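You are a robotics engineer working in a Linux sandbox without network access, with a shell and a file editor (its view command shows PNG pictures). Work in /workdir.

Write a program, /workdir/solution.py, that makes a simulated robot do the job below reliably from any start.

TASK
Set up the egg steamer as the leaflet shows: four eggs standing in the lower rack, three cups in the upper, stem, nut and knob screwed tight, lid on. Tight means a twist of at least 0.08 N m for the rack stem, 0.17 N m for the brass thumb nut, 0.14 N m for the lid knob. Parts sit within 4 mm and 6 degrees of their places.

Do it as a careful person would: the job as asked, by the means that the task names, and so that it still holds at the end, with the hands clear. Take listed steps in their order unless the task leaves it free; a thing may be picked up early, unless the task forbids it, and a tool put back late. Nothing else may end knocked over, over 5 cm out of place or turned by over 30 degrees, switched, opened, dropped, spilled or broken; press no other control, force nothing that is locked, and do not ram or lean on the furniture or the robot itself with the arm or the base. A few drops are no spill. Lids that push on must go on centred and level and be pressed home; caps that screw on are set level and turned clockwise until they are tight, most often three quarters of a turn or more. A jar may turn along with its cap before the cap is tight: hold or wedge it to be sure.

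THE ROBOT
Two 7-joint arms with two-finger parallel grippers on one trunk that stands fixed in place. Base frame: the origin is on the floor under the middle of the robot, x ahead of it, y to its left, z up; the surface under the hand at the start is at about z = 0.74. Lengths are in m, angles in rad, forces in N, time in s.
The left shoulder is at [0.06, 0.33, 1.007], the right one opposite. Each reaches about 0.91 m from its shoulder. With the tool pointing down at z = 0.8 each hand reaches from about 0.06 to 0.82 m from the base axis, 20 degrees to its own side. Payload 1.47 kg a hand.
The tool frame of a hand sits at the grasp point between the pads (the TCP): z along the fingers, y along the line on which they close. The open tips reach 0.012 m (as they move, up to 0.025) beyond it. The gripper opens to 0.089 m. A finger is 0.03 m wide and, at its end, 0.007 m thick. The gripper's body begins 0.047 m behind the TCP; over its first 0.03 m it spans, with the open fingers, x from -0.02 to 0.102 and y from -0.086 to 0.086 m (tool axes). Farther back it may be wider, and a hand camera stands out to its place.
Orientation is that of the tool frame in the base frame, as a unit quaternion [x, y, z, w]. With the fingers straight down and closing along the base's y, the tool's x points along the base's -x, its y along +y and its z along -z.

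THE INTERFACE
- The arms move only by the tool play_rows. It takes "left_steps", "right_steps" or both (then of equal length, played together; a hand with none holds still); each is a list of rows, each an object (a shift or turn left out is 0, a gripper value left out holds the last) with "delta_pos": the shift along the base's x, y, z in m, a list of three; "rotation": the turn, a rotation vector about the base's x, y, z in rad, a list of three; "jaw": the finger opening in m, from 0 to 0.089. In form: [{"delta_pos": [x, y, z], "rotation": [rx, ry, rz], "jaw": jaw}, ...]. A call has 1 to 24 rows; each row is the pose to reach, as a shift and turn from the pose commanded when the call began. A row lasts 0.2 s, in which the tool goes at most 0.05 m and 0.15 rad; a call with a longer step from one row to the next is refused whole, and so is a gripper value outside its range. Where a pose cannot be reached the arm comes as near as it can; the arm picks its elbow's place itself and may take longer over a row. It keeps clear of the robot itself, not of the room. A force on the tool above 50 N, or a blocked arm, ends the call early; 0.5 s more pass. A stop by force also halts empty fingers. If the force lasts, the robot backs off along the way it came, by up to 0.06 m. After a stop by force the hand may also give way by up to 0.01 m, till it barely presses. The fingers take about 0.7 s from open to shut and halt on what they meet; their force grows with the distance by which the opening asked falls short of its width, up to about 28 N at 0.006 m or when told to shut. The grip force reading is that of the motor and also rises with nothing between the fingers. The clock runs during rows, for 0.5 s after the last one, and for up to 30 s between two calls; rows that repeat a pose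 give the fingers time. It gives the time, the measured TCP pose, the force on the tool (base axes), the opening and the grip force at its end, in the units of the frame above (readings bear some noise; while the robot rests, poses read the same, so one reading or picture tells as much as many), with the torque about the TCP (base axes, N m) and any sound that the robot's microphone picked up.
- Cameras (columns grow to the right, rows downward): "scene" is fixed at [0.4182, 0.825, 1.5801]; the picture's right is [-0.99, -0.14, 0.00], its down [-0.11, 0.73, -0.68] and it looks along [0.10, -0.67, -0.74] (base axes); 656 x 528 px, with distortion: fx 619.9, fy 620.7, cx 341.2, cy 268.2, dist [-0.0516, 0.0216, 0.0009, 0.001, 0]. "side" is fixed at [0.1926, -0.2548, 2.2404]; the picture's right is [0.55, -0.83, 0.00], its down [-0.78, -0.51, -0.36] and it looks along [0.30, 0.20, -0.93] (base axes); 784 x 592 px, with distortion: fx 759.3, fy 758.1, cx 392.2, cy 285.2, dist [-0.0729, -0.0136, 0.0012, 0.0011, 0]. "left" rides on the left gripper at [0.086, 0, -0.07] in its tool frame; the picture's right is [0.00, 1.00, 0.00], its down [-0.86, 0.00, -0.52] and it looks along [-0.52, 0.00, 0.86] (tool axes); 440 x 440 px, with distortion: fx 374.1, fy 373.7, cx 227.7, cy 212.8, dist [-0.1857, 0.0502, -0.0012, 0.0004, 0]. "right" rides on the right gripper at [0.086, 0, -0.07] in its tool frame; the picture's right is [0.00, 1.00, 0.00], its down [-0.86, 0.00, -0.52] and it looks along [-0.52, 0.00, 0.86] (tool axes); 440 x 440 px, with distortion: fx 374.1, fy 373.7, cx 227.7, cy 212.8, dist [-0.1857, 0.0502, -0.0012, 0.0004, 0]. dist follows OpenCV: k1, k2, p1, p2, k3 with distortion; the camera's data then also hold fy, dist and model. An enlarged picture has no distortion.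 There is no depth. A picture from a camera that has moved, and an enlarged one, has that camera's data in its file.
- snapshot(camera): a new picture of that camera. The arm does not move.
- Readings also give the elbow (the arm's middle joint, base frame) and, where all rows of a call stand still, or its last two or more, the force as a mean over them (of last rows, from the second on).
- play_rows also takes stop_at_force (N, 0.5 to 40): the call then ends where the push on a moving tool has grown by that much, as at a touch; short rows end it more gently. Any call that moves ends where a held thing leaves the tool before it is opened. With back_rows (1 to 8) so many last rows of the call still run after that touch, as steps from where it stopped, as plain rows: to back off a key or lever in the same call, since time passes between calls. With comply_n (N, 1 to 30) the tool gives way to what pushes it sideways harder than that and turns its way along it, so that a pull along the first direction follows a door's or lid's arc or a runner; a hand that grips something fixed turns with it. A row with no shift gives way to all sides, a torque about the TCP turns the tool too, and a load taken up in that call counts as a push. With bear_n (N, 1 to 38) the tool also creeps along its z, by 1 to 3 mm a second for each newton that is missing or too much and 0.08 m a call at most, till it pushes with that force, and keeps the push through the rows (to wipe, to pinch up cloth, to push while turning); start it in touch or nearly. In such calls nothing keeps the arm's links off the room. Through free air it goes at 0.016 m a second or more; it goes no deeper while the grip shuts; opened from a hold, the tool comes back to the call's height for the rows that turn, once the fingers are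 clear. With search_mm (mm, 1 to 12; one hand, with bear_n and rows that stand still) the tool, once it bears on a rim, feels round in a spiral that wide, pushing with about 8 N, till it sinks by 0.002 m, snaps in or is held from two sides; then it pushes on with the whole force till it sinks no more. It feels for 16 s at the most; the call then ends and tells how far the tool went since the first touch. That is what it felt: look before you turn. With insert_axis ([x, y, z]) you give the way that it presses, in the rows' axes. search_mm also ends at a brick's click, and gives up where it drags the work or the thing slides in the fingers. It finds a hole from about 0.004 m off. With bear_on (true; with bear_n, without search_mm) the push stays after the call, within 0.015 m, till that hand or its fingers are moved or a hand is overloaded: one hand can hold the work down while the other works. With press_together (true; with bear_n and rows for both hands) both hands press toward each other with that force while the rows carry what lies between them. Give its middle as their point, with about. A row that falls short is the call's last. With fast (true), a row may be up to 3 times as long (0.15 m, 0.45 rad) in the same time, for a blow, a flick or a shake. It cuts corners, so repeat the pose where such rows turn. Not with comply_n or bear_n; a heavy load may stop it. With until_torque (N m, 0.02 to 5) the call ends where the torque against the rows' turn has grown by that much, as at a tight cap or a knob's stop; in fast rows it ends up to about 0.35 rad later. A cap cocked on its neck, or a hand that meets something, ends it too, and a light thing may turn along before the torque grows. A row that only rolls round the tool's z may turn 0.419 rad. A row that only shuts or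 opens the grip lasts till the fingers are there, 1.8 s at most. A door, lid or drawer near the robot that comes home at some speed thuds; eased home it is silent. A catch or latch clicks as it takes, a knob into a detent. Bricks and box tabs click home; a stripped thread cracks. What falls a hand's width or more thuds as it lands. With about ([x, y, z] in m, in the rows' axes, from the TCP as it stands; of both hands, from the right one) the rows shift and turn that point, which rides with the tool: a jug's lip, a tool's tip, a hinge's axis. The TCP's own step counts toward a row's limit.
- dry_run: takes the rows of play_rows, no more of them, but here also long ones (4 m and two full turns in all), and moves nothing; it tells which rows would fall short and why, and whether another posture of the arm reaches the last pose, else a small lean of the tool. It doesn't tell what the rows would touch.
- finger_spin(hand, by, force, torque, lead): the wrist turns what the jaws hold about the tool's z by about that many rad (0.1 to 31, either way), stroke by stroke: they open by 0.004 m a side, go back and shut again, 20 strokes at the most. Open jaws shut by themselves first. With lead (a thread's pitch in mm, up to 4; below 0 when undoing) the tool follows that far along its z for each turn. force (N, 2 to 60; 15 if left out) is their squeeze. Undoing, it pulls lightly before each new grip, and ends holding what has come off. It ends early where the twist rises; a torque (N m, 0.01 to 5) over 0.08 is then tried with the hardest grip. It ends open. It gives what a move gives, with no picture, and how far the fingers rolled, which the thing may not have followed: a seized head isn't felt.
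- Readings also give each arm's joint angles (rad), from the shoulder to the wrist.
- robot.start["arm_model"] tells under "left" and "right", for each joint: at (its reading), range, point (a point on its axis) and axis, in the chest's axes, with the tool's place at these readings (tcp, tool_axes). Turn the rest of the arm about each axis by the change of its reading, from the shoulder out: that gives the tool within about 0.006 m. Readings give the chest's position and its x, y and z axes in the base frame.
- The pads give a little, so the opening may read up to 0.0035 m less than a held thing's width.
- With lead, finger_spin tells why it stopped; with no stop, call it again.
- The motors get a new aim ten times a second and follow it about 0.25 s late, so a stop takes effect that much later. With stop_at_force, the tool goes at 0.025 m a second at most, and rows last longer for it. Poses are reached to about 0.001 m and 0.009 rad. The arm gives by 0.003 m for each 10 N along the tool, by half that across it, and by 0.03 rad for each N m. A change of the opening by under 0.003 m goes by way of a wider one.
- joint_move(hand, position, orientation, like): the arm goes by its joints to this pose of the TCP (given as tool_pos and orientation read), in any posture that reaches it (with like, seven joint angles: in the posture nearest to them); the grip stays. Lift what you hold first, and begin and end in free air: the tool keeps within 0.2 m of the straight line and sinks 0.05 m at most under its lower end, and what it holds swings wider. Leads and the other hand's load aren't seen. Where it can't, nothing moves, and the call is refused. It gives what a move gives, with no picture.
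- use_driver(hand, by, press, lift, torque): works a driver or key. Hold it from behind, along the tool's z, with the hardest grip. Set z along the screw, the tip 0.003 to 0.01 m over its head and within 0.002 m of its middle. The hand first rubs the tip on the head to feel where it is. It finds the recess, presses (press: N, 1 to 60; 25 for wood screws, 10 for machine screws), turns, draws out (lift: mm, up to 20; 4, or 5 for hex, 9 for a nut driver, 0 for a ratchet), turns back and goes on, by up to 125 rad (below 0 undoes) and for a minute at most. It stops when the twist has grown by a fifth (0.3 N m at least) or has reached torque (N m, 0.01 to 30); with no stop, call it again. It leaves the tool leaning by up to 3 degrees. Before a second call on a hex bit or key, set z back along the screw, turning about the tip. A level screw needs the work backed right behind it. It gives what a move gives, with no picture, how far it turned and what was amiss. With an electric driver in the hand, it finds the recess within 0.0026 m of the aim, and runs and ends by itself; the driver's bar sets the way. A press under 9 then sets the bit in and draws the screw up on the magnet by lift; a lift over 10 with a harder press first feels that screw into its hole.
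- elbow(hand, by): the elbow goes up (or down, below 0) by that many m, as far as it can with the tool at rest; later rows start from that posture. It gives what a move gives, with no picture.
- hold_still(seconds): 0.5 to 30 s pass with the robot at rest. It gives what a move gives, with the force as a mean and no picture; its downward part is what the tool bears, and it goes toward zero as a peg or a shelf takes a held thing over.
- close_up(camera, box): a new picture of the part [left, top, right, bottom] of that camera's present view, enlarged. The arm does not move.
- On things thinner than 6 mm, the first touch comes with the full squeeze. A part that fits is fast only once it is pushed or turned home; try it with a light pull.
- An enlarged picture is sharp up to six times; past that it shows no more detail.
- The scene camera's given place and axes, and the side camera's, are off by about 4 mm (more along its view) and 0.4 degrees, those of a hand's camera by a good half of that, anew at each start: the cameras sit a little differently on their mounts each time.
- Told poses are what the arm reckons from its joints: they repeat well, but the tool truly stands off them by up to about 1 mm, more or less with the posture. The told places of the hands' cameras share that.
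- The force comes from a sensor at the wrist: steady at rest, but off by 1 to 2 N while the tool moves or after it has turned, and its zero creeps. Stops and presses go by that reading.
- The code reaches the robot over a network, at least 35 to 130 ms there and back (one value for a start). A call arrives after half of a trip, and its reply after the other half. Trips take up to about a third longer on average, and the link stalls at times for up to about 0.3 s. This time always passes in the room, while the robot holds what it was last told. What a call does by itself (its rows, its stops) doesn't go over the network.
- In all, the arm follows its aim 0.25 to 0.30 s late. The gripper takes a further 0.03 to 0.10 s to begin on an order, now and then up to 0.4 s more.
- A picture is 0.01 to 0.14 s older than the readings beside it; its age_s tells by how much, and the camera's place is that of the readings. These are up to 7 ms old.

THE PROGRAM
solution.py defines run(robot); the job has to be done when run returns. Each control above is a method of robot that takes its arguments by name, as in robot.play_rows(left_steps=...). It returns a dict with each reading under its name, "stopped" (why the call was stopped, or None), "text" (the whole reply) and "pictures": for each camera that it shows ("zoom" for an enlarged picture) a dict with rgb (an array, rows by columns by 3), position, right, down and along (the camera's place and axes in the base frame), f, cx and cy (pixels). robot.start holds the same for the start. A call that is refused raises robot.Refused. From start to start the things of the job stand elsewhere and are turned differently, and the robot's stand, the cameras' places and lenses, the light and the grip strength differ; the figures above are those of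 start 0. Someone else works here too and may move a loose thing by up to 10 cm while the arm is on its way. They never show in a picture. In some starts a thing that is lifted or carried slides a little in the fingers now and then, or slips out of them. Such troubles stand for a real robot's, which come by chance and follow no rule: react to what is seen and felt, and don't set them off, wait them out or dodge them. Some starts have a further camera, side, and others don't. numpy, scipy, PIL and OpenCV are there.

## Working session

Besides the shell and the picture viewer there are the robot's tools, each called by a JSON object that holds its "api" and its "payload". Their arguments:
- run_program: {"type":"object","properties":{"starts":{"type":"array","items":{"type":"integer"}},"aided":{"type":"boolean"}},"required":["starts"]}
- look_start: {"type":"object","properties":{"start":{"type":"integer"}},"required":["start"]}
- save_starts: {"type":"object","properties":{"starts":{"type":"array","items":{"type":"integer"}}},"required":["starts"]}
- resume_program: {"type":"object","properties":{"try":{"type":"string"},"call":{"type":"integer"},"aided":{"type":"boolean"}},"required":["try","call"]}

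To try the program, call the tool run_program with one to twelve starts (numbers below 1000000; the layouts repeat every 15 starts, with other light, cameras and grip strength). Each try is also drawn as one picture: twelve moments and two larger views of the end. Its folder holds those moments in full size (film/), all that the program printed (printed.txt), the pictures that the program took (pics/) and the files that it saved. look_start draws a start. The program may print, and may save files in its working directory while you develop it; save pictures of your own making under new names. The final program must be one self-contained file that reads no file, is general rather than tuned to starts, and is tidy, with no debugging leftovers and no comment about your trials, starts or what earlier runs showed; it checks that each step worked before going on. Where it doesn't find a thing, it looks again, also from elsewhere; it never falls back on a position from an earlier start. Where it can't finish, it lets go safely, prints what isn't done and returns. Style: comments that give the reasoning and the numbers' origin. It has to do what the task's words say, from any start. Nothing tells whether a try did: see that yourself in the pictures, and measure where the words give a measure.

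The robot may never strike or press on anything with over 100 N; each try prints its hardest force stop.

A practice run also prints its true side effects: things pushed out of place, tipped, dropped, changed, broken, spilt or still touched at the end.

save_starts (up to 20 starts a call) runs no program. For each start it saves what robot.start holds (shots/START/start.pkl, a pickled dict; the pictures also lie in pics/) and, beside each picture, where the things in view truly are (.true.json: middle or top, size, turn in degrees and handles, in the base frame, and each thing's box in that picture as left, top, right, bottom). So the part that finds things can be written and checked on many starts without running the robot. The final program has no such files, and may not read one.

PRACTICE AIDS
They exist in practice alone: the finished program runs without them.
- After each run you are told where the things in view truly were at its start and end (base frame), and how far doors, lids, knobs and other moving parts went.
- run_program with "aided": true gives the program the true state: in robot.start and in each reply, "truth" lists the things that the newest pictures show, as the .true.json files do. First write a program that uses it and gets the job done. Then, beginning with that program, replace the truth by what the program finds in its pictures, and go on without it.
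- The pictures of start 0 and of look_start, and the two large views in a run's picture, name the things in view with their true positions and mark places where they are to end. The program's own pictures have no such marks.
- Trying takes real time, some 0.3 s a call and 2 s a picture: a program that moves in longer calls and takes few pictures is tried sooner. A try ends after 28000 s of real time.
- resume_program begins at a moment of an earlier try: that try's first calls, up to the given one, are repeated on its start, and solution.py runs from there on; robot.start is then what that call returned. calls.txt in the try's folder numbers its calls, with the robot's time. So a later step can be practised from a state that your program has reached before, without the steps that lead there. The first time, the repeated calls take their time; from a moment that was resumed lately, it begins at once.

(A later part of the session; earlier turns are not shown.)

```bash
cd /workdir; cat dev/src/25_scene.py
```

```text
# ---------------------------------------------------------------------------------------------------------------
# The table: what stands on it, and how high things reach over each spot.
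# ---------------------------------------------------------------------------------------------------------------

AREA = np.array([[0.2, -0.78], [1.08, 0.78]])  # all that the arms can reach of the table
HALF_WIDTH = 0.62  # the wall stands 0.70 m to the side of the pot, and a rail runs 0.07 m before it at the wrist's height
CELL = 1.5 * MM
MARGINS = np.array([1.5, 3, 4.5, 6, 9, 12, 16.5, 21]) * MM  # kept to the sides, and with each of them, above:
HEADROOMS = np.array([1, 1, 1, 4, 6, 9, 12, 18]) * MM
FOUND, SURE = 0.4, 0.55  # parts score 0.5 to 0.9 where they are, and wood, trays and cloth up to 0.3
NEEDED = {POT: 1, EGG_RACK: 1, CUP_RACK: 1, RING: 1, LID: 1, CUP: 3, EGG: 4, NUT: 1, KNOB: 1, STEM: 1}


def cells(points):
    index = ((points[..., :2] - AREA[0]) / CELL).round().astype(int)
    index = np.clip(index, 0, ((AREA[1] - AREA[0]) / CELL).astype(int))
    return index[..., 0], index[..., 1]


def disc(radius):
    return cv2.getStructuringElement(cv2.MORPH_ELLIPSE, (2 * round(radius / CELL) + 1,) * 2)


def ranked(things):
    """Those that are worth a close look, the likeliest first and each once."""
    things = sorted(things, key=score_of, reverse=True)
    return [thing for k, thing in enumerate(things) if thing.score > 0.25 and not any(map(thing.twin_of, things[:k]))]


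class Relief:
    """The height of the highest thing over each spot, and the same with everything widened by each of MARGINS. What is
    above it can always leave straight upward."""

    def __init__(self, heights):
        self.heights = heights
        self.widened = np.array([cv2.dilate(heights, disc(margin)) + np.float32(headroom)
                                 for margin, headroom in zip(MARGINS, HEADROOMS)])

    def lack(self, points, margins):
        """How much the points must rise to be clear, each by its margin (an index into MARGINS)."""
        return (self.widened[(margins,) + cells(points)] - points[..., 2]).max(-1)


class Scene:
    def __init__(self, check_in):
        self.things, self.check_in = [], check_in
        self.clutter = np.zeros(((AREA[1] - AREA[0]) / CELL).astype(int) + 1, np.float32)
        self.known = np.zeros(self.clutter.shape, bool)

    def all(self, shape):
        return [thing for thing in self.things if thing.shape is shape]

    def besides(self, *left_out):
        return [thing for thing in self.things if thing not in left_out]

    def floor(self, point):
        on_tray = any(TRAY.covers(tray.pose.into(point)) for tray in self.all(TRAY))
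        return TABLE + TRAY_FLOOR * on_tray

    def resting(self, shape, point, tilt=0.0, heading=0.0):
        """The part with its middle over the point, tipped toward `heading`, lying on the table or a tray."""
        if isinstance(shape, Board):
            return upright(np.r_[point[:2], TABLE], heading)
        pose = Pose(np.zeros(3), turn(UP * heading) @ turn([0, tilt, 0]))
        pose = pose.shifted(np.r_[point[:2], 0] - pose.out(shape.middle))
        return pose.shifted(UP * (self.floor(pose.out(shape.middle)) - shape.lowest(pose)))

    def relief(self, without=(), clutter=1.0):
        heights = TABLE + clutter * self.clutter
        for thing in self.besides(*without):
            points = thing.pose.out(thing.shape.skin(0.8 * CELL))
            points = points[np.argsort(points[:, 2])]
            index = cells(points)
            heights[index] = np.maximum(heights[index], points[:, 2])
        return Relief(heights.astype(np.float32))

    def mark(self, hand):
        """Notes that the lowest of these points of a hand have met something."""
        tips = hand[hand[:, 2] < hand[:, 2].min() + 2 * MM]
        self.clutter[cells(tips)] = tips[:, 2] - TABLE

    def scan(self, shape, views, places, step, tilt, heading):
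        """How well the outline matches at each place. It is drawn anew for every 10 cm, as the perspective changes."""
        self.check_in()
        scores = np.zeros(len(places))
        tiles = (places[:, :2] / max(0.1, shape.radius)).round() @ [1, 100]
        for tile in np.unique(tiles):
            these = tiles == tile
            centre = places[these].mean(0)
            scores[these] = match(shape, self.resting(shape, centre, tilt, heading), places[these] - centre, views, step,
                                  plain=True)
        return scores

    def taken(self, shape, places):
        """Where the part would stand in something else, or off the table, or beyond all reach."""
        taken = (self.clutter[cells(places)] > (0 if shape is STEM else 0.03)) | (places[:, 0] > 1.0)
        for other in self.things:
            if other.shape is POT:
                taken |= np.abs(places[:, 1] - other.middle[1]) > HALF_WIDTH
            if type(other.shape) is type(shape) and (shape, other.shape) != (EGG, EGG_HOLDER):
                taken |= np.linalg.norm((places - other.middle)[:, :2], axis=1) < 0.8 * (shape.radius + other.shape.radius)
            elif other.shape is LEAFLET:
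                taken |= LEAFLET.covers(other.pose.into(places))
        return taken

    def tinted(self, shape, views, places, tilt):
        """How much of the part's colour the views show where its top would be at each place, from 0 to 1."""
        tinted = np.zeros(len(places)) if shape.tint else np.ones(len(places))
        for view in views if shape.tint else ():
            index = view.index(view.project(places + UP * (TABLE + (shape.radius if tilt else 0.7 * shape.height))))
            size = min(shape.radius, 0.04) / view.pixel_size(view.target)
            tint = view.tint(shape.tint, view.colours) * (view.blocked == 0)
            if shape is STEM and not tilt:  # grey like the trays and seen nearly end on, but it glints
                tint = tint * view.specks(5 * size)
            tinted = np.maximum(tinted, (cv2.GaussianBlur(tint, (0, 0), 0.4 * size) * (view.blocked == 0))[index])
        return tinted

    def spots(self, shape, views, count, near=None, lying=False):
        """The `count` likeliest poses of the part, by its outline and by its colour if it has one: anywhere, or within
        16 cm of a point."""
        step = 2.5 * MM if shape.radius < 0.03 else 5 * MM if shape.radius < 0.1 else 10 * MM
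        low, high = AREA if near is None else np.clip(near[:2] + [[-0.16], [0.16]], *AREA)
        places = grid(np.arange(low[0], high[0], step), np.arange(low[1], high[1], step), [0.0])
        places = places[~self.taken(shape, places)]
        scores, ways = np.zeros(len(places)), np.zeros((len(places), 2))
        for tilt in [0.0, *shape.rests] if lying else [0.0]:
            tinted = self.tinted(shape, views, places, tilt)
            these = np.flatnonzero(tinted > 0.4)
            for heading in shape.headings(tilt):
                score = self.scan(shape, views, places[these], step, tilt, heading) * tinted[these]
                ways[these[score > scores[these]]] = tilt, heading
                scores[these] = np.maximum(scores[these], score)
        found = []
        while len(found) < count and scores.any():
            best = scores.argmax()
            found.append(self.resting(shape, places[best], *ways[best]))
            scores[np.linalg.norm(places - places[best], axis=1) < max(0.02, 0.4 * shape.radius)] = 0
        return found

    def standing(self, shape, pose, views, others=(), slack=6 * MM):
        """Fits a part that stands within `slack` of the pose, and tilted as that is."""
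        self.check_in()
        if isinstance(shape, Board):
            return fit(shape, pose, views, (10, 10, 0, 0, 0, 3), others)
        step = max(slack / 5, 1.2 * MM)
        pose = best_match(shape, [pose], grid(span(slack, step), span(slack, step), [0.0]), views, step, others, True)[0]
        give = 2 if shape in (EGG, EGG_RACK) else 0  # these may stand in a holder or on a tray's edge
        thing = fit(shape, pose, views, (4, 4, give, 0, 0, 0), others, plain=True)
        if shape.folds:
            turns = [thing.pose.turned(turn(thing.pose.axis * yaw)) for yaw in span(np.pi / shape.folds, 4 * DEG)]
            poses = [thing.pose] + best_match(shape, turns, np.zeros((1, 3)), views, 4 * MM, others)
            kept, turned = (fit(shape, pose, views, (2, 2, give, give / 2, give / 2, 3), others) for pose in poses)
            thing = turned if turned.score > kept.score + 0.01 else kept
        return thing

    def fallen(self, shape, point, views, others=()):
        """Fits the part lying near the point in any of the ways that it can. Toppling moves its middle by about as much
        as it is taller than wide."""
        if shape is STEM:  # a rim or a handle would pass for its side
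            views = [view.without(others) for view in views]
        poses = [self.resting(shape, point, tilt, heading) for tilt in shape.rests for heading in shape.headings(tilt)]
        shifts = grid(*[span(max(12 * MM, 0.9 * (shape.height - 2 * shape.radius)), 2 * MM)] * 2, [0.0])
        poses = best_match(shape, poses, shifts, showing(views, shape, poses[0], 2), 2 * MM, others, keep=5)
        priors = (4, 4, 3, 15, 15, 15) if shape is EGG else (4, 4, 1, 2, 2, 15)  # only an egg rests at any tilt
        found = [fit(shape, pose, views, priors, others) for pose in poses]
        for thing in found:
            thing.score *= min(thing.seen / (0.7 * min(len(views), 2)), 1)  # with so much choice, some scrap always fits
        return max(found, key=score_of)

    def posed(self, shape, pose, views, others=(), slack=6 * MM, lying=True):
        """The part as it stands or, if that fits the pictures clearly better, as it lies."""
        thing = self.standing(shape, self.resting(shape, pose.out(shape.middle), 0, pose.yaw), views, others, slack)
        if lying and len(shape.rests) and thing.score < 0.8:
            fallen = self.fallen(shape, pose.out(shape.middle), views, others)
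            if fallen.score > thing.score + 0.08 and fallen.pose.tilt > 12 * DEG:
                return fallen
        return thing

    def refit(self, thing, views, others):
        """The thing as close views show it, which is mostly within some millimetres of how it was last seen."""
        shape = thing.shape
        found = self.standing(shape, thing.pose, views, others)
        if thing.unsteady:
            tipped = fit(shape, found.pose, views, (3, 3, 3, 10, 10, 10), others)
            found = tipped if tipped.pose.tilt > 3 * DEG or found.pose.tilt > 0 else found
        if found.score < 0.7 and not thing.adrift:
            anew = self.posed(shape, thing.pose, views, others, 15 * MM)
            found = anew if anew.score > found.score + 0.05 else found
        return found

    def block_leaflet(self, views):
        for view, leaflet in itertools.product(views, self.all(LEAFLET)):
            view.block(leaflet.pose.out(LEAFLET.corners))  # it has pictures of the parts on it

    def take_in(self, views, wanted, least=FOUND):
        """Finds the wanted numbers of things, those that fit best first, so that each explains away its likenesses."""
        self.block_leaflet(views)
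        found = [self.posed(shape, pose, views, self.things, lying=shape is not STEM) for shape, count in wanted.items()
                 for pose in self.spots(shape, views, count + (9 if shape is STEM else 4))]
        for thing in sorted(found, key=score_of, reverse=True):
            if (thing.score > least and len(self.all(thing.shape)) < wanted[thing.shape]
                    and not self.taken(thing.shape, thing.middle[None])[0]):
                self.things.append(thing)

    def suspects(self, shape, views, near=None):
        """What may be a missing part, standing or fallen, the likeliest first."""
        self.take_in(views, {EGG_HOLDER: 4})  # those that the eggs hid would pass for the knob
        spots = self.spots(shape, [view.without(self.things) for view in views], 8, near, lying=True)
        return ranked(self.posed(shape, pose, views, self.things) for pose in spots)

    def dropped(self, shape, views, place):
        """The same for a part that may have landed on the steamer: at any tilt, and from 40 mm below its place, as in a
        hole, to 24 mm above, as on a stud. The steamer's own edges would pass for it, and are left out."""
        views = [view.without(self.things) for view in views]
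        step, half, tilts = (3 * MM, 0.08, (25, 45)) if shape.radius < 0.05 else (4 * MM, 0.048, (7, 15, 25))
        shifts = grid(span(half, step), span(half, step), place[2] - TABLE + np.arange(-40, 25, 8) * MM)
        shifts = shifts[np.linalg.norm(shifts[:, :2], axis=1) <= half]
        found = []
        for tilt in 0.0, *np.radians(tilts), *shape.rests:
            poses = [self.resting(shape, place, tilt, heading) for heading in shape.headings(tilt)]
            scores = np.array([match(shape, pose, shifts, views, step, plain=True) for pose in poses])
            for _ in range(5):
                k, best = np.unravel_index(scores.argmax(), scores.shape)
                scores[:, np.linalg.norm(shifts - shifts[best], axis=1) < 0.012] = -1
                pose = fit(shape, poses[k].shifted(shifts[best]), views, (4, 4, 4, 10, 10, 10), self.things, plain=True).pose
                found.append(self.standing(shape, pose, views, self.things, 2 * MM))
        for thing in found:
            thing.score, thing.adrift = thing.score * min(thing.seen, 1), True
        return ranked(found)

    def map_clutter(self, views):
        """What is neither wood nor a known thing is a cloth or the like, or lies beyond the table. A crumpled cloth is
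        taken to rise from 10 mm at its hem, as steeply as 1.5 to 1, up to 60 mm."""
        places = grid(*(AREA[0, k] + CELL * np.arange(self.clutter.shape[k]) for k in (0, 1)), [TABLE + 0.01])
        seen, wooden = np.zeros((2, len(places)), bool)
        for view in views:
            index = view.index(np.transpose(view.lens(*np.float32(view.camera.into(places).T))))
            woodlike = (view.chroma - view.wood).sum(2) > -0.28  # yellow and brown things count as wood here
            seen |= (view.blocked == 0)[index]
            wooden |= (woodlike & (view.blocked == 0))[index]
        self.known = seen.reshape(self.clutter.shape)
        strange = (seen & ~wooden).reshape(self.clutter.shape) & (self.relief(clutter=0).widened[5] < TABLE + HEADROOMS[5] + MM)
        strange = cv2.morphologyEx(strange.astype(np.uint8), cv2.MORPH_CLOSE, disc(4 * MM))
        _, labels = cv2.connectedComponents(cv2.morphologyEx(strange, cv2.MORPH_OPEN, disc(7 * MM)))
        inside = cv2.distanceTransform((labels > 0).astype(np.uint8), cv2.DIST_L2, 3) * CELL
        large = np.unique(labels[inside > 0.022])  # wider than the knob
        self.clutter = np.minimum(0.01 + 1.5 * inside, 0.06).astype(np.float32) * np.isin(labels, large)

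    def survey(self, views):
        """Takes in the whole table. Gives the corrected mounts of the cameras."""
        self.take_in(views, {TRAY: 2, LEAFLET: 1}, 0.3)
        self.take_in(views, {shape: count for shape, count in NEEDED.items() if shape.radius > 0.05})
        mounts = align(views, [thing for thing in self.things if thing.shape in NEEDED])
        self.map_clutter(views)
        self.take_in(views, {CUP: 3, EGG: 4, NUT: 1, KNOB: 1, EGG_HOLDER: 4})
        self.take_in(views, {STEM: 1}, 0.2)  # it is only some pixels wide from there, and a close look will tell
        return mounts
```

```bash
cd /workdir; cat dev/src/30_arm.py dev/src/35_plan.py
```

```text
# ---------------------------------------------------------------------------------------------------------------
# The arms.
# ---------------------------------------------------------------------------------------------------------------

class Setback(Exception):
    """A step went wrong in a way that a fresh look and another go may mend."""


class Failure(Exception):
    """The job can't be finished."""


OPEN = 0.089
ROW_SHIFT, ROW_TURN = 0.047, 0.14  # a little under what a row may do
# Where a hand's camera sits on the tool, as the robot's description gives it.
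CAMERA = Pose([0.0857, 0, -0.0699],
              Rotation.from_matrix([[0, -0.8557, -0.5175], [1, 0, 0], [0, -0.5175, 0.8557]]).as_matrix())
STRAIGHT_DOWN = np.arcsin(0.5175)  # with this lean of the tool its camera looks straight down


def tool_axes(heading, lean=0.0):
    """The tool pointing down with its camera toward `heading`, then leaning its fingers that way."""
    return turn(UP * heading) @ turn([0, -lean, 0]) @ np.diag([1.0, -1.0, -1.0])


def tool_heading(pose):
    return heading_of((swing(pose.axis, -UP) @ pose.R)[:, 0])


def tip_reach(width):
    """How far the fingertips stand beyond the TCP. They swing on links 55 mm long, which lie 35.5 mm out and 42 mm
    forward when the hand is open and the tips 12 mm beyond it."""
    return 0.012 + np.sqrt(0.055 ** 2 - (0.0355 - (OPEN - width) / 2) ** 2) - 0.042


class Pads:
    """The edges of the two pads that the hand's camera sees sharply: their tips and their far sides."""
    middle = np.zeros(3)

    def __init__(self, width):
        tip, sides = tip_reach(width), (-width / 2, width / 2)
        self.points = np.array([[x * MM, y, tip - 1 * MM] for y in sides for x in np.linspace(-10, 10, 14)]
                               + [[-15 * MM, y, tip - z * MM] for y in sides for z in np.linspace(6, 28, 14)])

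    def edges(self, *_):
        return self.points, np.repeat(np.eye(3)[[0, 2]], 28, 0)


class Arm:
    def __init__(self, robot, side):
        self.robot, self.side, self.sign = robot, side, 1 if side == "left" else -1
        start = robot.start
        chest = Pose(start["chest position"], np.transpose(start["chest axes"]))
        self.shoulder = chest.out(start["arm_model"][side]["point"][1])
        self.mount, self.wood, self.parked = Pose(np.zeros(3)), None, False
        self.middle = 0.0  # the y of the table's middle
        self.load = self.plan = None  # what it holds, posed in the tool's frame, and the plan by which it took that
        self.read(start)

    def read(self, reply):
        def reading(name):
            return np.array(reply[f"{self.side}_{name}"], float)

        self.pose = Pose(reading("tool_pos"), Rotation.from_quat(reading("orientation")).as_matrix())
        self.force, self.torque, self.joints = reading("force"), reading("ft_torque"), reading("joint angles")
        self.width, self.squeeze = float(reading("gripper_width")), float(reading("gripper_force"))
        self.elbow, self.read_at = reading("elbow"), time.monotonic()
        return reply

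    def call(self, control, **arguments):
        try:
            return self.read(getattr(self.robot, control)(**arguments))
        except self.robot.Refused as refusal:
            raise Setback(f"{control} was refused: {refusal}") from refusal

    def bearing(self, point):
        return heading_of(point - self.shoulder)

    def posture(self, pose):
        """With the elbow up: the stretch from shoulder to wrist, and about the angles of the last three joints (twist,
        bend, roll). By the arm model the wrist lies 247 mm behind the TCP and 76 mm beside the tool's axis, the links
        span 298 and 351 mm, and the forearm's axis dips 0.22 rad below its link."""
        way = pose.out([0, 0, -0.247]) - self.shoulder
        way -= 0.076 * unit(way - (way @ pose.axis) * pose.axis)
        stretch, bearing = np.linalg.norm(way), heading_of(way)
        dip = np.arccos(min((stretch ** 2 + 0.351 ** 2 - 0.298 ** 2) / (2 * 0.351 * stretch), 1))
        dip += 0.22 - np.arcsin(way[2] / stretch)
        x, y, z = (np.cos(dip) * level(bearing) - np.sin(dip) * UP) @ pose.R
        hinge = unit(pose.R @ [y, -x, 0])
        return stretch, np.arccos(np.clip(hinge @ level(bearing + np.pi / 2), -1, 1)), np.arccos(z), np.arctan2(y, x)

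    def roll(self, pose):
        """Zero with the camera turned away from the shoulder, and growing anticlockwise."""
        return self.posture(pose)[3]

    def sweep(self, a, b):
        """The move from a to b as a function of its share. The hand turns the way round that its last joint can, and
        keeps its lean relative to itself, so a thing that is upright at both ends is upright between them."""
        change = tool_heading(b) - tool_heading(a)
        rough = self.roll(b) - self.roll(a) + self.bearing(b.p) - self.bearing(a.p)
        change = rough + wrap(change - rough)
        unturned = b.turned(turn(-UP * change))
        return lambda share: a.toward(unturned, share).turned(turn(UP * change * share))

    def paced(self, a, b, shift=ROW_SHIFT):
        """The rows' poses from a to b. The first and last steps are halved, which eases the start and the stop."""
        sweep, count = self.sweep(a, b), 1
        while True:
            shares = np.r_[0, (np.arange(count - 1) + 0.5) / max(count - 1, 1), 1]
            poses = [sweep(share) for share in shares]
            size = max(max(np.linalg.norm(q.p - p.p) / shift, np.linalg.norm(turn_of(q.R @ p.R.T)) / ROW_TURN)
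                       for p, q in zip(poses, poses[1:]))
            if size <= 1:
                return poses[1:]
            count = max(count + 1, int((count - 1) * size))

    def rows(self, poses, jaw=None):
        return [{"delta_pos": (pose.p - self.pose.p).tolist(), "rotation": turn_of(pose.R @ self.pose.R.T).tolist(),
                 **({} if jaw is None else {"jaw": float(np.clip(jaw, 0, OPEN))})} for pose in poses]

    def play(self, rows, **options):
        return self.call("play_rows", **{self.side + "_steps": rows}, **options)

    def move(self, *stops, jaw=None, shift=ROW_SHIFT, **options):
        """Goes through the poses. Gives why it was stopped, or None."""
        poses = [pose for a, b in zip((self.pose,) + stops, stops) for pose in self.paced(a, b, shift)]
        while True:
            stopped = self.play(self.rows(poses[:24], jaw), **options)["stopped"]
            if not stopped and self.off(poses[:24][-1]) > 1.5 * MM:  # the reading may come before it has settled
                self.call("hold_still", seconds=0.5)
            if stopped or len(poses) <= 24:
                return stopped
            poses = self.paced(self.pose, poses[24], shift) + poses[25:]

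    def grip(self, width):
        self.play([{"jaw": float(np.clip(width, 0, OPEN))}])

    def lower(self, goal, entry, force):
        """Goes down till it touches, 4 mm past the goal at most, and gives how far above the goal that was. A stop takes
        a quarter of a second, so the rows shorten to 2 mm where the parts begin to engage and to 1 mm at the end."""
        now = self.pose.p[2] - goal.p[2]
        heights = np.r_[np.arange(now - 0.04, entry + 4 * MM, -0.04), np.arange(entry + 4 * MM, 3.5 * MM, -2 * MM),
                        np.arange(3, -5, -1) * MM]
        poses = [goal.shifted(UP * height) for height in heights if height < now]
        while poses and not self.play(self.rows(poses[:24]), stop_at_force=force)["stopped"]:
            poses = poses[24:]
        return self.pose.p[2] - goal.p[2]

    def off(self, pose):
        """How far the tool is from the pose; 1 degree counts as 1 mm."""
        return max(np.linalg.norm(pose.p - self.pose.p), np.linalg.norm(turn_of(pose.R @ self.pose.R.T)) * MM / DEG)

    def unfold(self, pose):
        """Goes by the joints into the plain posture, elbow up and wrist straight, which has room to all sides."""
        like = [-self.bearing(pose.p), 0, 0, 2.0, 0, 1.2, 0]
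        self.call("joint_move", hand=self.side, position=pose.p.tolist(), like=like,
                  orientation=Rotation.from_matrix(pose.R).as_quat().tolist())

    def raise_elbow(self):
        """Turns of the hand swing the elbow aside, where it stays, and more turns would take it to the wall."""
        aside = (self.elbow - self.shoulder) @ level(self.bearing(self.pose.out([0, 0, -0.247])) + np.pi / 2)
        if abs(aside) > 0.07:
            self.call("elbow", hand=self.side, by=0.2)

    def grips(self, shape):
        """Whether the opening is that of the part. The pads give by up to 3.5 mm, and nothing is thinner than the ring."""
        return max(shape.grip.width - 3.5 * MM, 1 * MM) < self.width < shape.grip.width + 3 * MM

    def view_of(self, picture):
        """The picture's own place for the camera wanders by a millimetre with the posture, the tool's reading does not;
        its axes are the finer ones. So the camera is hung on the tool's place and the picture's axes."""
        view = View(picture, self.wood)
        view.side = self.side
        view.tool = Pose(self.pose.p, view.told.R @ CAMERA.R.T)
        view.told = view.tool @ CAMERA
        view.camera = view.told @ self.mount
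        return view

    def look(self):
        view = self.view_of(self.robot.snapshot(camera=self.side)["pictures"][self.side])
        for box, _ in finger_boxes(self.width):
            view.block(view.tool.out(grid(*(box + np.sign(box - box[:, ::-1]) * MM))))
        return view

    def calibrate(self, picture):
        """The camera sits some millimetres off its nominal place. The pads are at a known place in the tool, so their
        edges in one picture with the hand open tell by how much."""
        view, pads = self.view_of(picture), Pads(self.width)
        edges = Edges(view, pads, view.tool, 30)
        trials = np.array(list(itertools.product(np.arange(-8, 8.1, 0.75), np.arange(-6, 6.1, 0.4),
                                                 np.arange(-11, 11.1, 0.75)))) * MM @ CAMERA.R
        slopes = np.stack([edges.moved(view.tool, view.told @ Pose(1e-4 * way)) for way in np.eye(3)], 1) / 1e-4
        table = edges.support(np.arange(-30, 30.1, 0.5)[:, None] * np.ones(edges.count), 1.5)
        index = np.clip(((trials @ slopes.T + 30) * 2).round().astype(int), 0, 120)
        self.mount = Pose(trials[table[index, np.arange(edges.count)].mean(1).argmax()])
        for reach, widths in ((5, (2, 2, 1.5)), (3, (1, 1, 0.8))):
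            view.camera = view.told @ self.mount
            edges = Edges(view, pads, view.tool, reach)
            self.mount = settle(lambda mount: [(edges, edges.moved(view.tool, view.told @ mount))], self.mount,
                                lambda mount, step: mount.shifted(step), np.full(3, 5 * MM), widths)[0]
# ---------------------------------------------------------------------------------------------------------------
# Choosing how to hold a part: the same hold has to fit where it lies and where it goes.
# ---------------------------------------------------------------------------------------------------------------

GAPS = np.array([3.5, 6, 10]) * MM  # between a pad and the part, where it is tight, fair and roomy
WIDE = len(MARGINS) - 1
HEADINGS = np.arange(24) * np.pi / 12
LONGEST, MOST_ROLL = 0.638, 2.65  # a little short of the straight arm and of the last joint's stops


def finger_boxes(width):
    """Pad, rib and three steps of the links, as ranges along the tool's axes (mm; out from the pad's face and back from
    its tip), each with the index of its margin. They are measured in pictures that one hand took of the other."""
    half, tip = width / 2 / MM, tip_reach(width) / MM
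    finger = [((-15, 15), (0, 7), (-38, 0), 0), ((-8.5, 8.5), (7, 14), (-40, -11), 0), ((-16, 16), (0, 24), (-53, -40), 2),
              ((-16, 16), (0, 38), (-66, -53), 2), ((-16, 16), (0, min(52, 86 - half)), (-85, -66), 2)]
    return [(np.array([x, side * np.add(y, half), np.add(z, tip)]) * MM, margin)
            for x, y, z, margin in finger for side in (-1, 1)]


# The palm, the body, its plug, the camera with its strut, the flange, and the wrist, which may bulge to any side.
BODY_BOXES = [(np.array(box) * MM, margin) for *box, margin in (
    ((-22, 28), (-52, 52), (-80, -47), 3), ((-37, 37), (-52, 52), (-148, -80), 3), ((-55, -32), (-16, 16), (-118, -80), 3),
    ((73, 107), (-14, 14), (-98, -63), 3), ((28, 73), (-12, 12), (-98, -66), 3), ((-38, 38), (-38, 38), (-178, -148), 4),
    ((-90, 90), (-90, 90), (-240, -235), 5))]


@functools.lru_cache(None)
def hand_points(*widths):
    """Points on the hand at these openings, and their margins. They lie closely enough that no wall, widened by that
    margin, slips between them."""
    points, margins = [], []
    for box, margin in BODY_BOXES + [box for width in widths for box in finger_boxes(width)]:
        counts = np.ceil(np.abs(box[:, 1] - box[:, 0]) / (2 * MARGINS[margin] + 2 * MM)).astype(int) + 1
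        filled = grid(*(np.linspace(*ends, count) for ends, count in zip(box, counts)))
        points.append(filled[np.isclose(filled[..., None], box).any((1, 2))])
        margins.append(np.full(len(points[-1]), margin))
    return np.vstack(points), np.concatenate(margins)


def room(tools, width, relief):
    """For each pose of the tool: the index of the widest of GAPS by which it can open there, or -1. The margins grow
    with the gap."""
    result = np.full(len(tools), -1)
    for index, gap in enumerate(GAPS):
        points, margins = hand_points(width, width + 2 * gap)
        for k in np.flatnonzero(result == index - 1):
            result[k] += relief.lack(tools[k].out(points), margins + index) <= 0
    return result


def strain(arm, tool):
    """How awkward the pose is for this arm, where 1 is about as bad as 15 degrees of lean; infinite if it can't, or would
    come near the other hand or the wall. A nearly straight wrist whips round at small moves."""
    stretch, twist, bend, roll = arm.posture(tool)
    stretch = max(stretch, arm.posture(tool.shifted(0.08 * UP))[0])  # it has to come from above
    across = -arm.sign * tool.p[1]
    outside, *ends = arm.sign * (tool.out([[0, 0, -0.247], [0, 0, 0], CAMERA.p])[:, 1] - arm.middle)
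    if stretch > LONGEST or across > 0.2 or abs(roll) > MOST_ROLL or twist > 2 or max(outside + 0.07, *ends) > HALF_WIDTH:
        return np.inf
    return (ramp(stretch, LONGEST - 0.025, LONGEST) + 3 * ramp(-stretch, -0.3, -0.15) + 4 * ramp(-bend, -0.4, -0.1)
            + 2 * ramp(across, 0, 0.2) + 5 * ramp(outside, 0.46, 0.56) + 0.15 * roll ** 2
            + angle_between(tool.axis, -UP) / (15 * DEG) + 10 * abs(tool.R[2, 1]))


def costs(arms, tools, width, relief):
    """For each arm and pose of the tool its cost, and for each pose its gap."""
    cost = np.array([[strain(arm, tool) for tool in tools] for arm in arms])
    fits, usable = np.full(len(tools), -1), np.flatnonzero(np.isfinite(cost).any(0))
    fits[usable] = room([tools[k] for k in usable], width, relief)
    return cost + np.array([3, 1, 0, np.inf])[fits], GAPS[fits]


class Place:
    """Where a part goes: `offset` in the frame of the thing that it is `on`, and turned by `yaw` against that thing.
    `entry` is how many mm higher it begins to engage, and `thread` how many of these are left to the thread."""

    def __init__(self, on, offset, entry=0.0, thread=0.0, yaw=0.0):
        self.on, self.offset, self.yaw = on, np.array(offset), yaw
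        self.entry, self.thread = entry * MM, thread * MM

    @property
    def pose(self):
        return upright(self.on.pose.out(self.offset), self.on.pose.yaw + self.yaw)

    def skew(self, shape, pose):
        """By how much a part with this pose is turned against the place. Only a rack's holes show that."""
        return wrap(pose.yaw - self.pose.yaw, 2 * np.pi / shape.folds) if shape.folds else 0.0


class Plan:
    """An arm, and its tool's poses and the pads' gaps for taking the thing and for setting it down at the place."""

    def __init__(self, cost, arm, thing, place, tools, gaps):
        self.cost, self.arm, self.thing, self.place = cost, arm, thing, place
        self.take, self.put = tools
        self.take_opening, self.put_opening = thing.shape.grip.width + 2 * np.array(gaps)
        self.held = self.take.inverse() @ thing.pose
        self.aim = self.put @ self.held
        self.rest = self.aim.p - place.pose.p  # zero unless it is left tipped


def holds(shape, leans, offsets=(0,)):
    """The ways to hold the upright part, the best first: their cost, lean, and the tool's pose in the part's frame. A
    leaning pad's lower corner would hit the ground, so the part may be held some mm toward that corner: the offsets."""
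    grip, found = shape.grip, []
    for lean, offset, (rank, depth), wall in itertools.product(leans, offsets, enumerate(grip.depths),
                                                               {grip.wall, -grip.wall}):
        axes = tool_axes(0, lean)
        tool = Pose([0, wall, grip.height] - axes @ [-np.sign(lean) * offset * MM, 0, tip_reach(grip.width) - depth], axes)
        if (lean or not offset) and tool.out(hand_points(grip.width)[0])[:, 2].min() >= grip.floor:
            found.append((0.7 * rank + (offset / 7) ** 2, lean, tool))
    return sorted(found, key=lambda hold: hold[0] + abs(hold[1]) / (15 * DEG))


def tilts_left(thing, lean):
    """How a hold with this lean may leave the thing at a stop. The tool can lean only so far there, so a fallen thing may
    be left partly righted if it rights itself from that or stays so, as an egg does; or it is laid down as it lay."""
    shape, tilt = thing.shape, thing.pose.tilt
    safe = np.inf if shape is EGG else 0.6 * np.arctan(2 * shape.outline[1, 0] / shape.height)
    lefts = {lean - np.clip(lean, low * DEG, 52.5 * DEG) for low in (-30, -45)}
    lefts = [left for left in lefts if not left or abs(left) < min(safe, tilt - 30 * DEG)]
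    return lefts + [np.sign(lean) * tilt] if tilt > 45 * DEG > abs(abs(lean) - tilt) else lefts


def plan_move(arms, thing, place, relief, final, limit=np.inf):
    """The cheapest way, if it costs less than `limit`, to take the thing and set it down at the place."""
    shape, best = thing.shape, None
    frame = Pose(thing.pose.p, swing(UP, thing.pose.axis) @ turn(UP * heading_of(thing.pose.axis)))
    goal = upright(place.pose.p, frame.yaw + place.pose.yaw - thing.pose.yaw)
    shifts = np.arange(len(HEADINGS))
    barred = np.where((shifts - shifts[:, None]) * shape.folds % len(HEADINGS), np.inf, 0)  # a rack's holes have places
    leans = span(37.5 * DEG, 7.5 * DEG)[1:] if final else span(52.5 * DEG + thing.pose.tilt, 7.5 * DEG)
    for hold_cost, lean, hold in holds(shape, leans, (0, 5, 9, -5, -9) if thing.pose.tilt > 45 * DEG else (0, 5, 9)):
        for left in [0.0] if final else tilts_left(thing, lean):
            base = hold_cost + abs(left) / (5 * DEG)
            if base + abs(lean - left) / (15 * DEG) >= limit:
                continue
            takes = [frame @ upright([0, 0, 0], heading) @ hold for heading in HEADINGS]
            take_cost, take_gaps = costs(arms, takes, shape.grip.width, relief)
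            if base + take_cost.min() >= limit:
                continue
            tipped = Pose(np.zeros(3)).turned(turn([0, left, 0]), shape.middle)
            aims = [goal @ upright(-UP * shape.lowest(tipped), heading) @ tipped for heading in HEADINGS]
            put_cost, put_gaps = costs(arms, [aim @ hold for aim in aims], shape.grip.width, relief)
            # What is left tipped is righted most easily with its top toward the shoulder.
            put_cost += [[3 * aim.axis @ level(arm.bearing(goal.p)) + 3 * abs(np.sin(left)) for aim in aims] for arm in arms]
            total = base + take_cost[:, :, None] + put_cost[:, None, :] + barred
            total += np.array([0.5 * arm.parked for arm in arms])[:, None, None]
            a, i, j = np.unravel_index(total.argmin(), total.shape)
            if total[a, i, j] < limit:
                limit = total[a, i, j]
                best = Plan(limit, arms[a], thing, place, (takes[i], aims[j] @ hold), (take_gaps[i], put_gaps[j]))
    return best
```

```bash
cd /workdir; sed -n 1,300p dev/src/40_job.py
```

```text
# ---------------------------------------------------------------------------------------------------------------
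# The job.
# ---------------------------------------------------------------------------------------------------------------

CRUISE = TABLE + 0.09  # above the tallest loose thing, wherever someone may have put it
LIFT = 0.07  # a part goes straight up this far, off its peg or stud and clear of its neighbours
# A chamfer takes a part from about 1.5 mm off, so these tries leave no gap out to 5 mm.
POKES = [np.zeros(3)] + [radius * MM * level(heading * DEG) for radius, step in ((2, 60), (4, 40))
                         for heading in np.arange(0, 360, step)]
TIGHT = {STEM: 0.08, NUT: 0.17, KNOB: 0.14}
SEATED, FIRM = 0.06, 0.24  # N m. A thread runs at 0.04 at most, so FIRM is enough for all three.
# Pushes to try while tightening, in N. Steel on steel holds about 0.016 N m for each, and the pads bear some 20 N in all.
PUSHES = {STEM: (7, 10, 5), NUT: (10, 13, 8, 15), KNOB: (12, 15, 10, 17)}


def viewpoint(point, distance, axes):
    """The tool's pose that has the point in the middle of its camera's picture."""
    return Pose(point - axes @ (CAMERA.p + distance * CAMERA.axis), axes)


class Job:
    def __init__(self, robot):
        self.arms = [Arm(robot, side) for side in ("left", "right")]
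        for arm in self.arms:
            arm.calibrate(robot.start["pictures"][arm.side])
        self.scene = Scene(self.check_in)
        self.built = []  # the pot, and all that has its place in it
        self.tight = []
        self.lost = {}  # for a kind of part: the one that has gone missing, as it was last seen

    def check_in(self):
        """Long searches read the robot now and then, so that the link to it never lies silent for long."""
        if time.monotonic() - max(arm.read_at for arm in self.arms) > 20:
            self.arms[0].call("hold_still", seconds=0.5)

    # Moving -----------------------------------------------------------------------------------------------------

    def carried(self, arm, opening):
        """Points on the hand and its load, in the tool's frame."""
        points = hand_points(round(arm.width, 2), round(opening, 2))[0]
        return np.vstack([points, arm.load.pose.out(arm.load.shape.skin(0.01))]) if arm.load else points

    def go(self, arm, *stops, **options):
        stopped = arm.move(*stops, **options)
        if stopped:
            raise Setback(stopped)

    def travel(self, arm, goal, opening=None):
        """Goes to the goal, or as far above it as is clear of everything. It leaves straight upward and flies no higher
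        than it must, so that what slips doesn't fall far."""
        relief, points = self.scene.relief(), self.carried(arm, opening or arm.width)
        path = [arm.pose] + arm.paced(arm.pose, goal, 0.04)
        needed = np.array([pose.p[2] + relief.lack(pose.out(points), WIDE) for pose in path])
        needed += 0.02 if arm.load else 0  # it may slide down in the fingers
        for k, pose in enumerate(path):
            if min(np.linalg.norm((pose.p - end.p)[:2]) for end in (arm.pose, goal)) > 0.06:
                needed[k] = max(needed[k], pose.p[2] + CRUISE - pose.out(points)[:, 2].min())
        end = goal.shifted(UP * max(needed[-1] - goal.p[2], 0))
        needed = np.max([needed, np.r_[needed[1:], 0], np.r_[0, needed[:-1]]], 0)
        needed = np.minimum(np.maximum.accumulate(needed), np.maximum.accumulate(needed[::-1])[::-1])
        path = [pose.shifted(UP * max(height - pose.p[2], 0)) for pose, height in zip(path, needed)]
        arm.parked = False
        if path[0].p[2] > arm.pose.p[2] + 3 * MM:
            self.go(arm, path[0], shift=0.02)
        self.go(arm, *path[1:], end, jaw=opening)
        arm.raise_elbow()
        if arm.off(end) > 2 * MM:
            self.go(arm, end)
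        if arm.off(end) > 3 * MM:
            raise Setback(f"the {arm.side} arm falls short")

    def station(self, arm):
        """Where an idle hand waits, out of the other's way."""
        return Pose([0.50, arm.sign * 0.33, 1.0], tool_axes(arm.sign * 110 * DEG, -25 * DEG))

    def other(self, arm):
        return self.arms[1 - self.arms.index(arm)]

    def park(self, arm):
        if not arm.parked:
            self.travel(arm, self.station(arm), OPEN)
            if abs(arm.joints[2]) > 1.5 or arm.joints[5] < 0:  # the shoulder or the wrist has gone over
                arm.unfold(self.station(arm))
            arm.parked = True

    # Looking ----------------------------------------------------------------------------------------------------

    def overview(self, shift=0.0):
        """Pictures of the whole table from 0.4 m above it, each hand taking its own side."""
        views = []
        for arm in self.arms:
            for k, (x, y, lean) in enumerate(((0.50, 0.45, 22), (0.62, 0.42, 43), (0.62, 0.14, 43), (0.50, 0.09, 22),
                                              (0.54, 0.27, 22))):
                pose = Pose([x + shift, arm.sign * (y - shift), 1.075], tool_axes(0, lean * DEG))
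                if k == 0 and not arm.parked:
                    arm.unfold(pose)
                else:
                    self.go(arm, pose, jaw=OPEN)
                views.append(arm.look())
            self.go(arm, self.station(arm))
            arm.parked = True
            views.append(arm.look())
        return views

    def survey(self):
        views = self.overview()
        mounts = self.scene.survey(views)
        for arm in self.arms:
            arm.mount = mounts[arm.side]
            arm.wood = np.median([view.wood for view in views if view.side == arm.side], 0)
        pot = self.find(POT)
        pot.pose = upright(pot.pose.p, wrap(pot.pose.yaw, np.pi))
        self.built.append(pot)
        for arm in self.arms:
            arm.middle = pot.middle[1]

    def look_at(self, arm, thing, like, views=(), distance=None):
        """A close view of the thing with the tool turned about `like` that, and from another side than `views`."""
        self.park(self.other(arm))
        relief, shape, points = self.scene.relief(), thing.shape, self.carried(arm, OPEN)
        others = [other for other in self.scene.things if other.apart(thing) < 0.2 and not other.twin_of(thing)]
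        top = thing.pose.out(shape.skin(shape.radius / 2))
        top = top[top[:, 2] > thing.middle[2]]

        def cost(pose):
            angles = [angle_between(pose.R @ CAMERA.axis, view.camera.axis) / DEG for view in views]
            alike = np.interp(angles, [15, 29, 45], [11, 1.5, 0]).sum()
            twist = np.interp(arm.posture(pose)[1], [0, 0.9, 2], [0, 0.9, 7])  # twisting the forearm swings the elbow out
            return 0.3 * strain(arm, pose) + twist + np.linalg.norm(turn_of(pose.R @ like.T)) + alike

        def hindrance(pose):
            hidden = np.any([other.shape.hides(other.pose.into(top), other.pose.into(pose.out(CAMERA.p)))
                             for other in others], 0) if shape.radius < 0.05 else 0
            return 4 * np.mean(hidden) + max(relief.lack(pose.out(points), WIDE), 0) / 0.01

        options = []
        for heading, lean, farther in itertools.product(HEADINGS, (0, 15, 30, 45), (0, 0.07)):
            pose = viewpoint(thing.middle, (distance or 0.15 + 1.3 * shape.radius) + farther, tool_axes(heading, lean * DEG))
            options.append((cost(pose) + farther / 0.015, pose))
        options = sorted((option for option in options if np.isfinite(option[0])), key=lambda option: option[0])[:24]
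        if not options:
            raise Setback(f"no way to look at the {shape.name}")
        self.travel(arm, min(options, key=lambda option: option[0] + hindrance(option[1]))[1], OPEN)
        return arm.look()

    def nearest(self, thing):
        return self.arms[int(thing.middle[1] < 0)]

    def look_round(self, thing, distance=0.34):
        """Two views of all that lies round the thing, out to nearly half that distance."""
        arm, views = self.nearest(thing), []
        for _ in range(2):
            views.append(self.look_at(arm, thing, tool_axes(arm.bearing(thing.middle), STRAIGHT_DOWN), views, distance))
        return views

    def find(self, shape, place=None):
        """A loose part of this kind. One that has gone missing is sought where it was last seen, on the steamer if that
        was near, and then everywhere."""
        lost, scene = self.lost.pop(shape, None), self.scene
        if lost and lost.apart(self.built[0]) < POT.radius + shape.radius + 0.03:
            views = self.look_round(Thing(shape, place.pose), 0.22 + shape.radius)
            if self.seek(scene.dropped(shape, views, place.pose.p)):
                return scene.things[-1]
        if lost:
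            self.seek(scene.suspects(shape, self.look_round(lost), lost.middle))
        for shift in (0.04, -0.03, None):
            loose = [thing for thing in scene.all(shape) if thing not in self.built]
            if loose:
                return min(loose, key=lambda thing: thing.pose.tilt + sum(map(thing.apart, self.built[:1])))
            if shift is None:
                raise Failure(f"the {shape.name} is nowhere to be seen")
            for arm in self.arms:
                self.park(arm)
            self.seek(scene.suspects(shape, self.overview(shift)))

    def seek(self, suspects):
        """Looks closely at what may be the missing part, till it is."""
        for thing in suspects[:4]:
            self.scene.things.append(thing)
            try:
                if self.confirm(self.nearest(thing), thing):
                    return True
            except Setback as setback:
                print("Looking on:", setback)
            self.scene.things.remove(thing)
        return False

    def lose(self, thing):
        self.lost[thing.shape] = Thing(thing.shape, self.scene.resting(thing.shape, thing.middle))
        self.scene.things = self.scene.besides(thing)

    def follow_pot(self):
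        """Finds the steamer again by its topmost wall, in case it has been moved. What is in it has gone along."""
        wall = [thing for thing in self.built if thing.shape in (POT, RING)][-1]
        views, shifts = self.look_round(wall), grid(span(0.11, 4 * MM), span(0.11, 4 * MM), [0.0])
        pose = best_match(wall.shape, [wall.pose], shifts, views, 4 * MM, plain=True)[0]
        found = self.scene.standing(wall.shape, pose, views)
        if found.score > FOUND and found.apart(wall) > 3 * MM:
            moved = upright(found.pose.p, found.pose.yaw) @ upright(wall.pose.p, wall.pose.yaw).inverse()
            for thing in self.built:
                thing.pose = moved @ thing.pose

    def confirm(self, arm, thing, like=None):
        """Looks closely where the thing is thought to be. If it is there, puts its pose right and gives the views."""
        like = tool_axes(arm.bearing(thing.middle)) if like is None else like
        views, others = [self.look_at(arm, thing, like)], self.scene.besides(thing)
        found = self.scene.refit(thing, views, others)
        found.adrift = thing.adrift
        if found.unsteady or found.score < SURE:
            guess = found if found.score > FOUND else thing
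            views.append(self.look_at(arm, guess, like, views))
            found = self.scene.refit(guess, views, others)
        if found.score < FOUND:
            return []
        thing.pose, thing.score = found.pose, found.score
        return views

    def examine(self, arm, thing, like=None):
        views = self.confirm(arm, thing, like)
        if not views:
            self.follow_pot() if thing in self.built else self.lose(thing)
            raise Setback(f"the {thing.shape.name} isn't where it was")
        return views

    def check_hold(self, arm, view):
        """The pads centre a part between them, so the picture has only to tell where it sits along them. That shows
        well across the line of sight, and not along it: a small shift is put down to the take, and a large one to a
        slide up or down, unless another way fits clearly better."""
        shape, pose, closing = arm.load.shape, view.tool @ arm.load.pose, view.tool.R[:, 1]
        turned = [pose.turned(turn(closing * angle), view.tool.p) for angle in span(18 * DEG, 3 * DEG)]

        def fitted(pose, way, priors):
            way = unit(way - (way @ closing) * closing)
            return fit(shape, pose, [view], priors, axes=np.transpose([way, closing, np.cross(way, closing)]))

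        def slid(aside):
            shifts = grid(span(aside * MM, 1.5 * MM), span(0.02, 1.5 * MM)) @ [np.cross(closing, UP), UP]
            return max((fitted(pose, UP, (3, 0.7, aside / 5, 0.7, 3, 0.7))
                        for pose in best_match(shape, turned, shifts, [view], 1.5 * MM, keep=3)), key=score_of)

        across = np.cross(closing, pose.out(UP * shape.grip.height) - view.camera.p)
        kept, plumb, any_way = fitted(pose, across, (1.5, 0.7, 0, 0.5, 0.7, 0.5)), slid(0), slid(15)
        plumb.score += 0.05 if np.linalg.norm(kept.middle - pose.out(shape.middle)) > 2 * MM else -0.1
        any_way.score -= 0.15
        found = max(kept, plumb, any_way, key=score_of)
        if found.score < 0.25:
            raise Setback(f"the {shape.name} isn't in the hand as it should be")
        arm.load.pose = view.tool.inverse() @ found.pose

    def misfit(self, arm, thing, place):
        """Looks how far the part is off its place, as a share of the 4 mm and 6 degrees that the task allows."""
        views, shape = self.examine(arm, thing, arm.pose.R), thing.shape
        if shape.radius > 0.05:
            thing.pose = fit(shape, thing.pose, views, (2, 2, 1, 2, 2, 1), self.scene.besides(thing)).pose
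            self.recheck(place.on, views)
        off = np.linalg.norm((thing.middle - place.pose.out(shape.middle))[:2])
        return max(off / (4 * MM), max(thing.pose.tilt, abs(place.skew(shape, thing.pose))) / (6 * DEG))

    def recheck(self, thing, views, held=()):
        """Puts right, by a millimetre or two, a thing that the views show in part."""
        found = fit(thing.shape, thing.pose, views, (2, 2, 0, 0, 0, 1), self.scene.besides(thing) + list(held))
        if found.score > FOUND:
            thing.pose = found.pose

    # Handling ---------------------------------------------------------------------------------------------------

    def stops(self, thing, relief):
        """Places to stand the thing for a better hold: a free holder for an egg, else the bare table near the robot."""
        holders = [Place(holder, UP * 3 * MM) for holder in self.scene.all(EGG_HOLDER) if thing.shape is EGG
                   and all(egg.apart(holder) > 0.03 for egg in self.scene.all(EGG))]
        bare = (relief.heights < TABLE + MM) & self.scene.known
        clear = cv2.distanceTransform(bare.astype(np.uint8), cv2.DIST_L2, 3) * CELL - thing.shape.radius
        spots = grid(np.arange(0.34, 0.7, 0.01), span(0.5, 0.01), [TABLE])
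        spots = spots[clear[cells(spots)] > 0.015]
        merit = np.minimum(clear[cells(spots)], 0.05) - 0.05 * np.linalg.norm(spots - self.built[0].pose.p, axis=1)
        merit -= 0.02 * np.linalg.norm(spots - thing.middle, axis=1)
        return holders + [Place(Thing(None, Pose(spot)), np.zeros(3)) for spot in spots[np.argsort(-merit)[:1]]]

    def choose(self, thing, place, handled):
        """The plan for the thing: straight to its place or, where that is far more awkward, to a stop on the way. A cloth
        is soft and its height is a guess, so the hand may come closer to it if nothing else will do."""
        for clutter in (1.0, 0.5, 0.1):
            relief = self.scene.relief([thing], clutter)
            plan = plan_move(self.arms, thing, place, relief, True)
            if not plan or (plan.cost > 6 and not handled):
                for stop in self.stops(thing, relief):
                    self.check_in()
                    first = plan_move(self.arms, thing, stop, relief, False, plan.cost - 3.5 if plan else np.inf)
                    if first and (not plan or plan_move(self.arms, Thing(thing.shape, first.aim), place, relief, True,
                                                        plan.cost - 2)):
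                        return first
            if plan:
                return plan
        self.examine(self.nearest(thing), thing)  # it may not be as it seemed
        raise Setback(f"no hold for the {thing.shape.name}")

    def clasp(self, arm, shape, opening):
        """Shuts the fingers on a part. An egg gets about 15 N, as 5 mm less is asked than its width reads."""
        arm.grip(shape.grip.width - 6.5 * MM if shape.grip.gentle else 0)
        if not arm.grips(shape):
```

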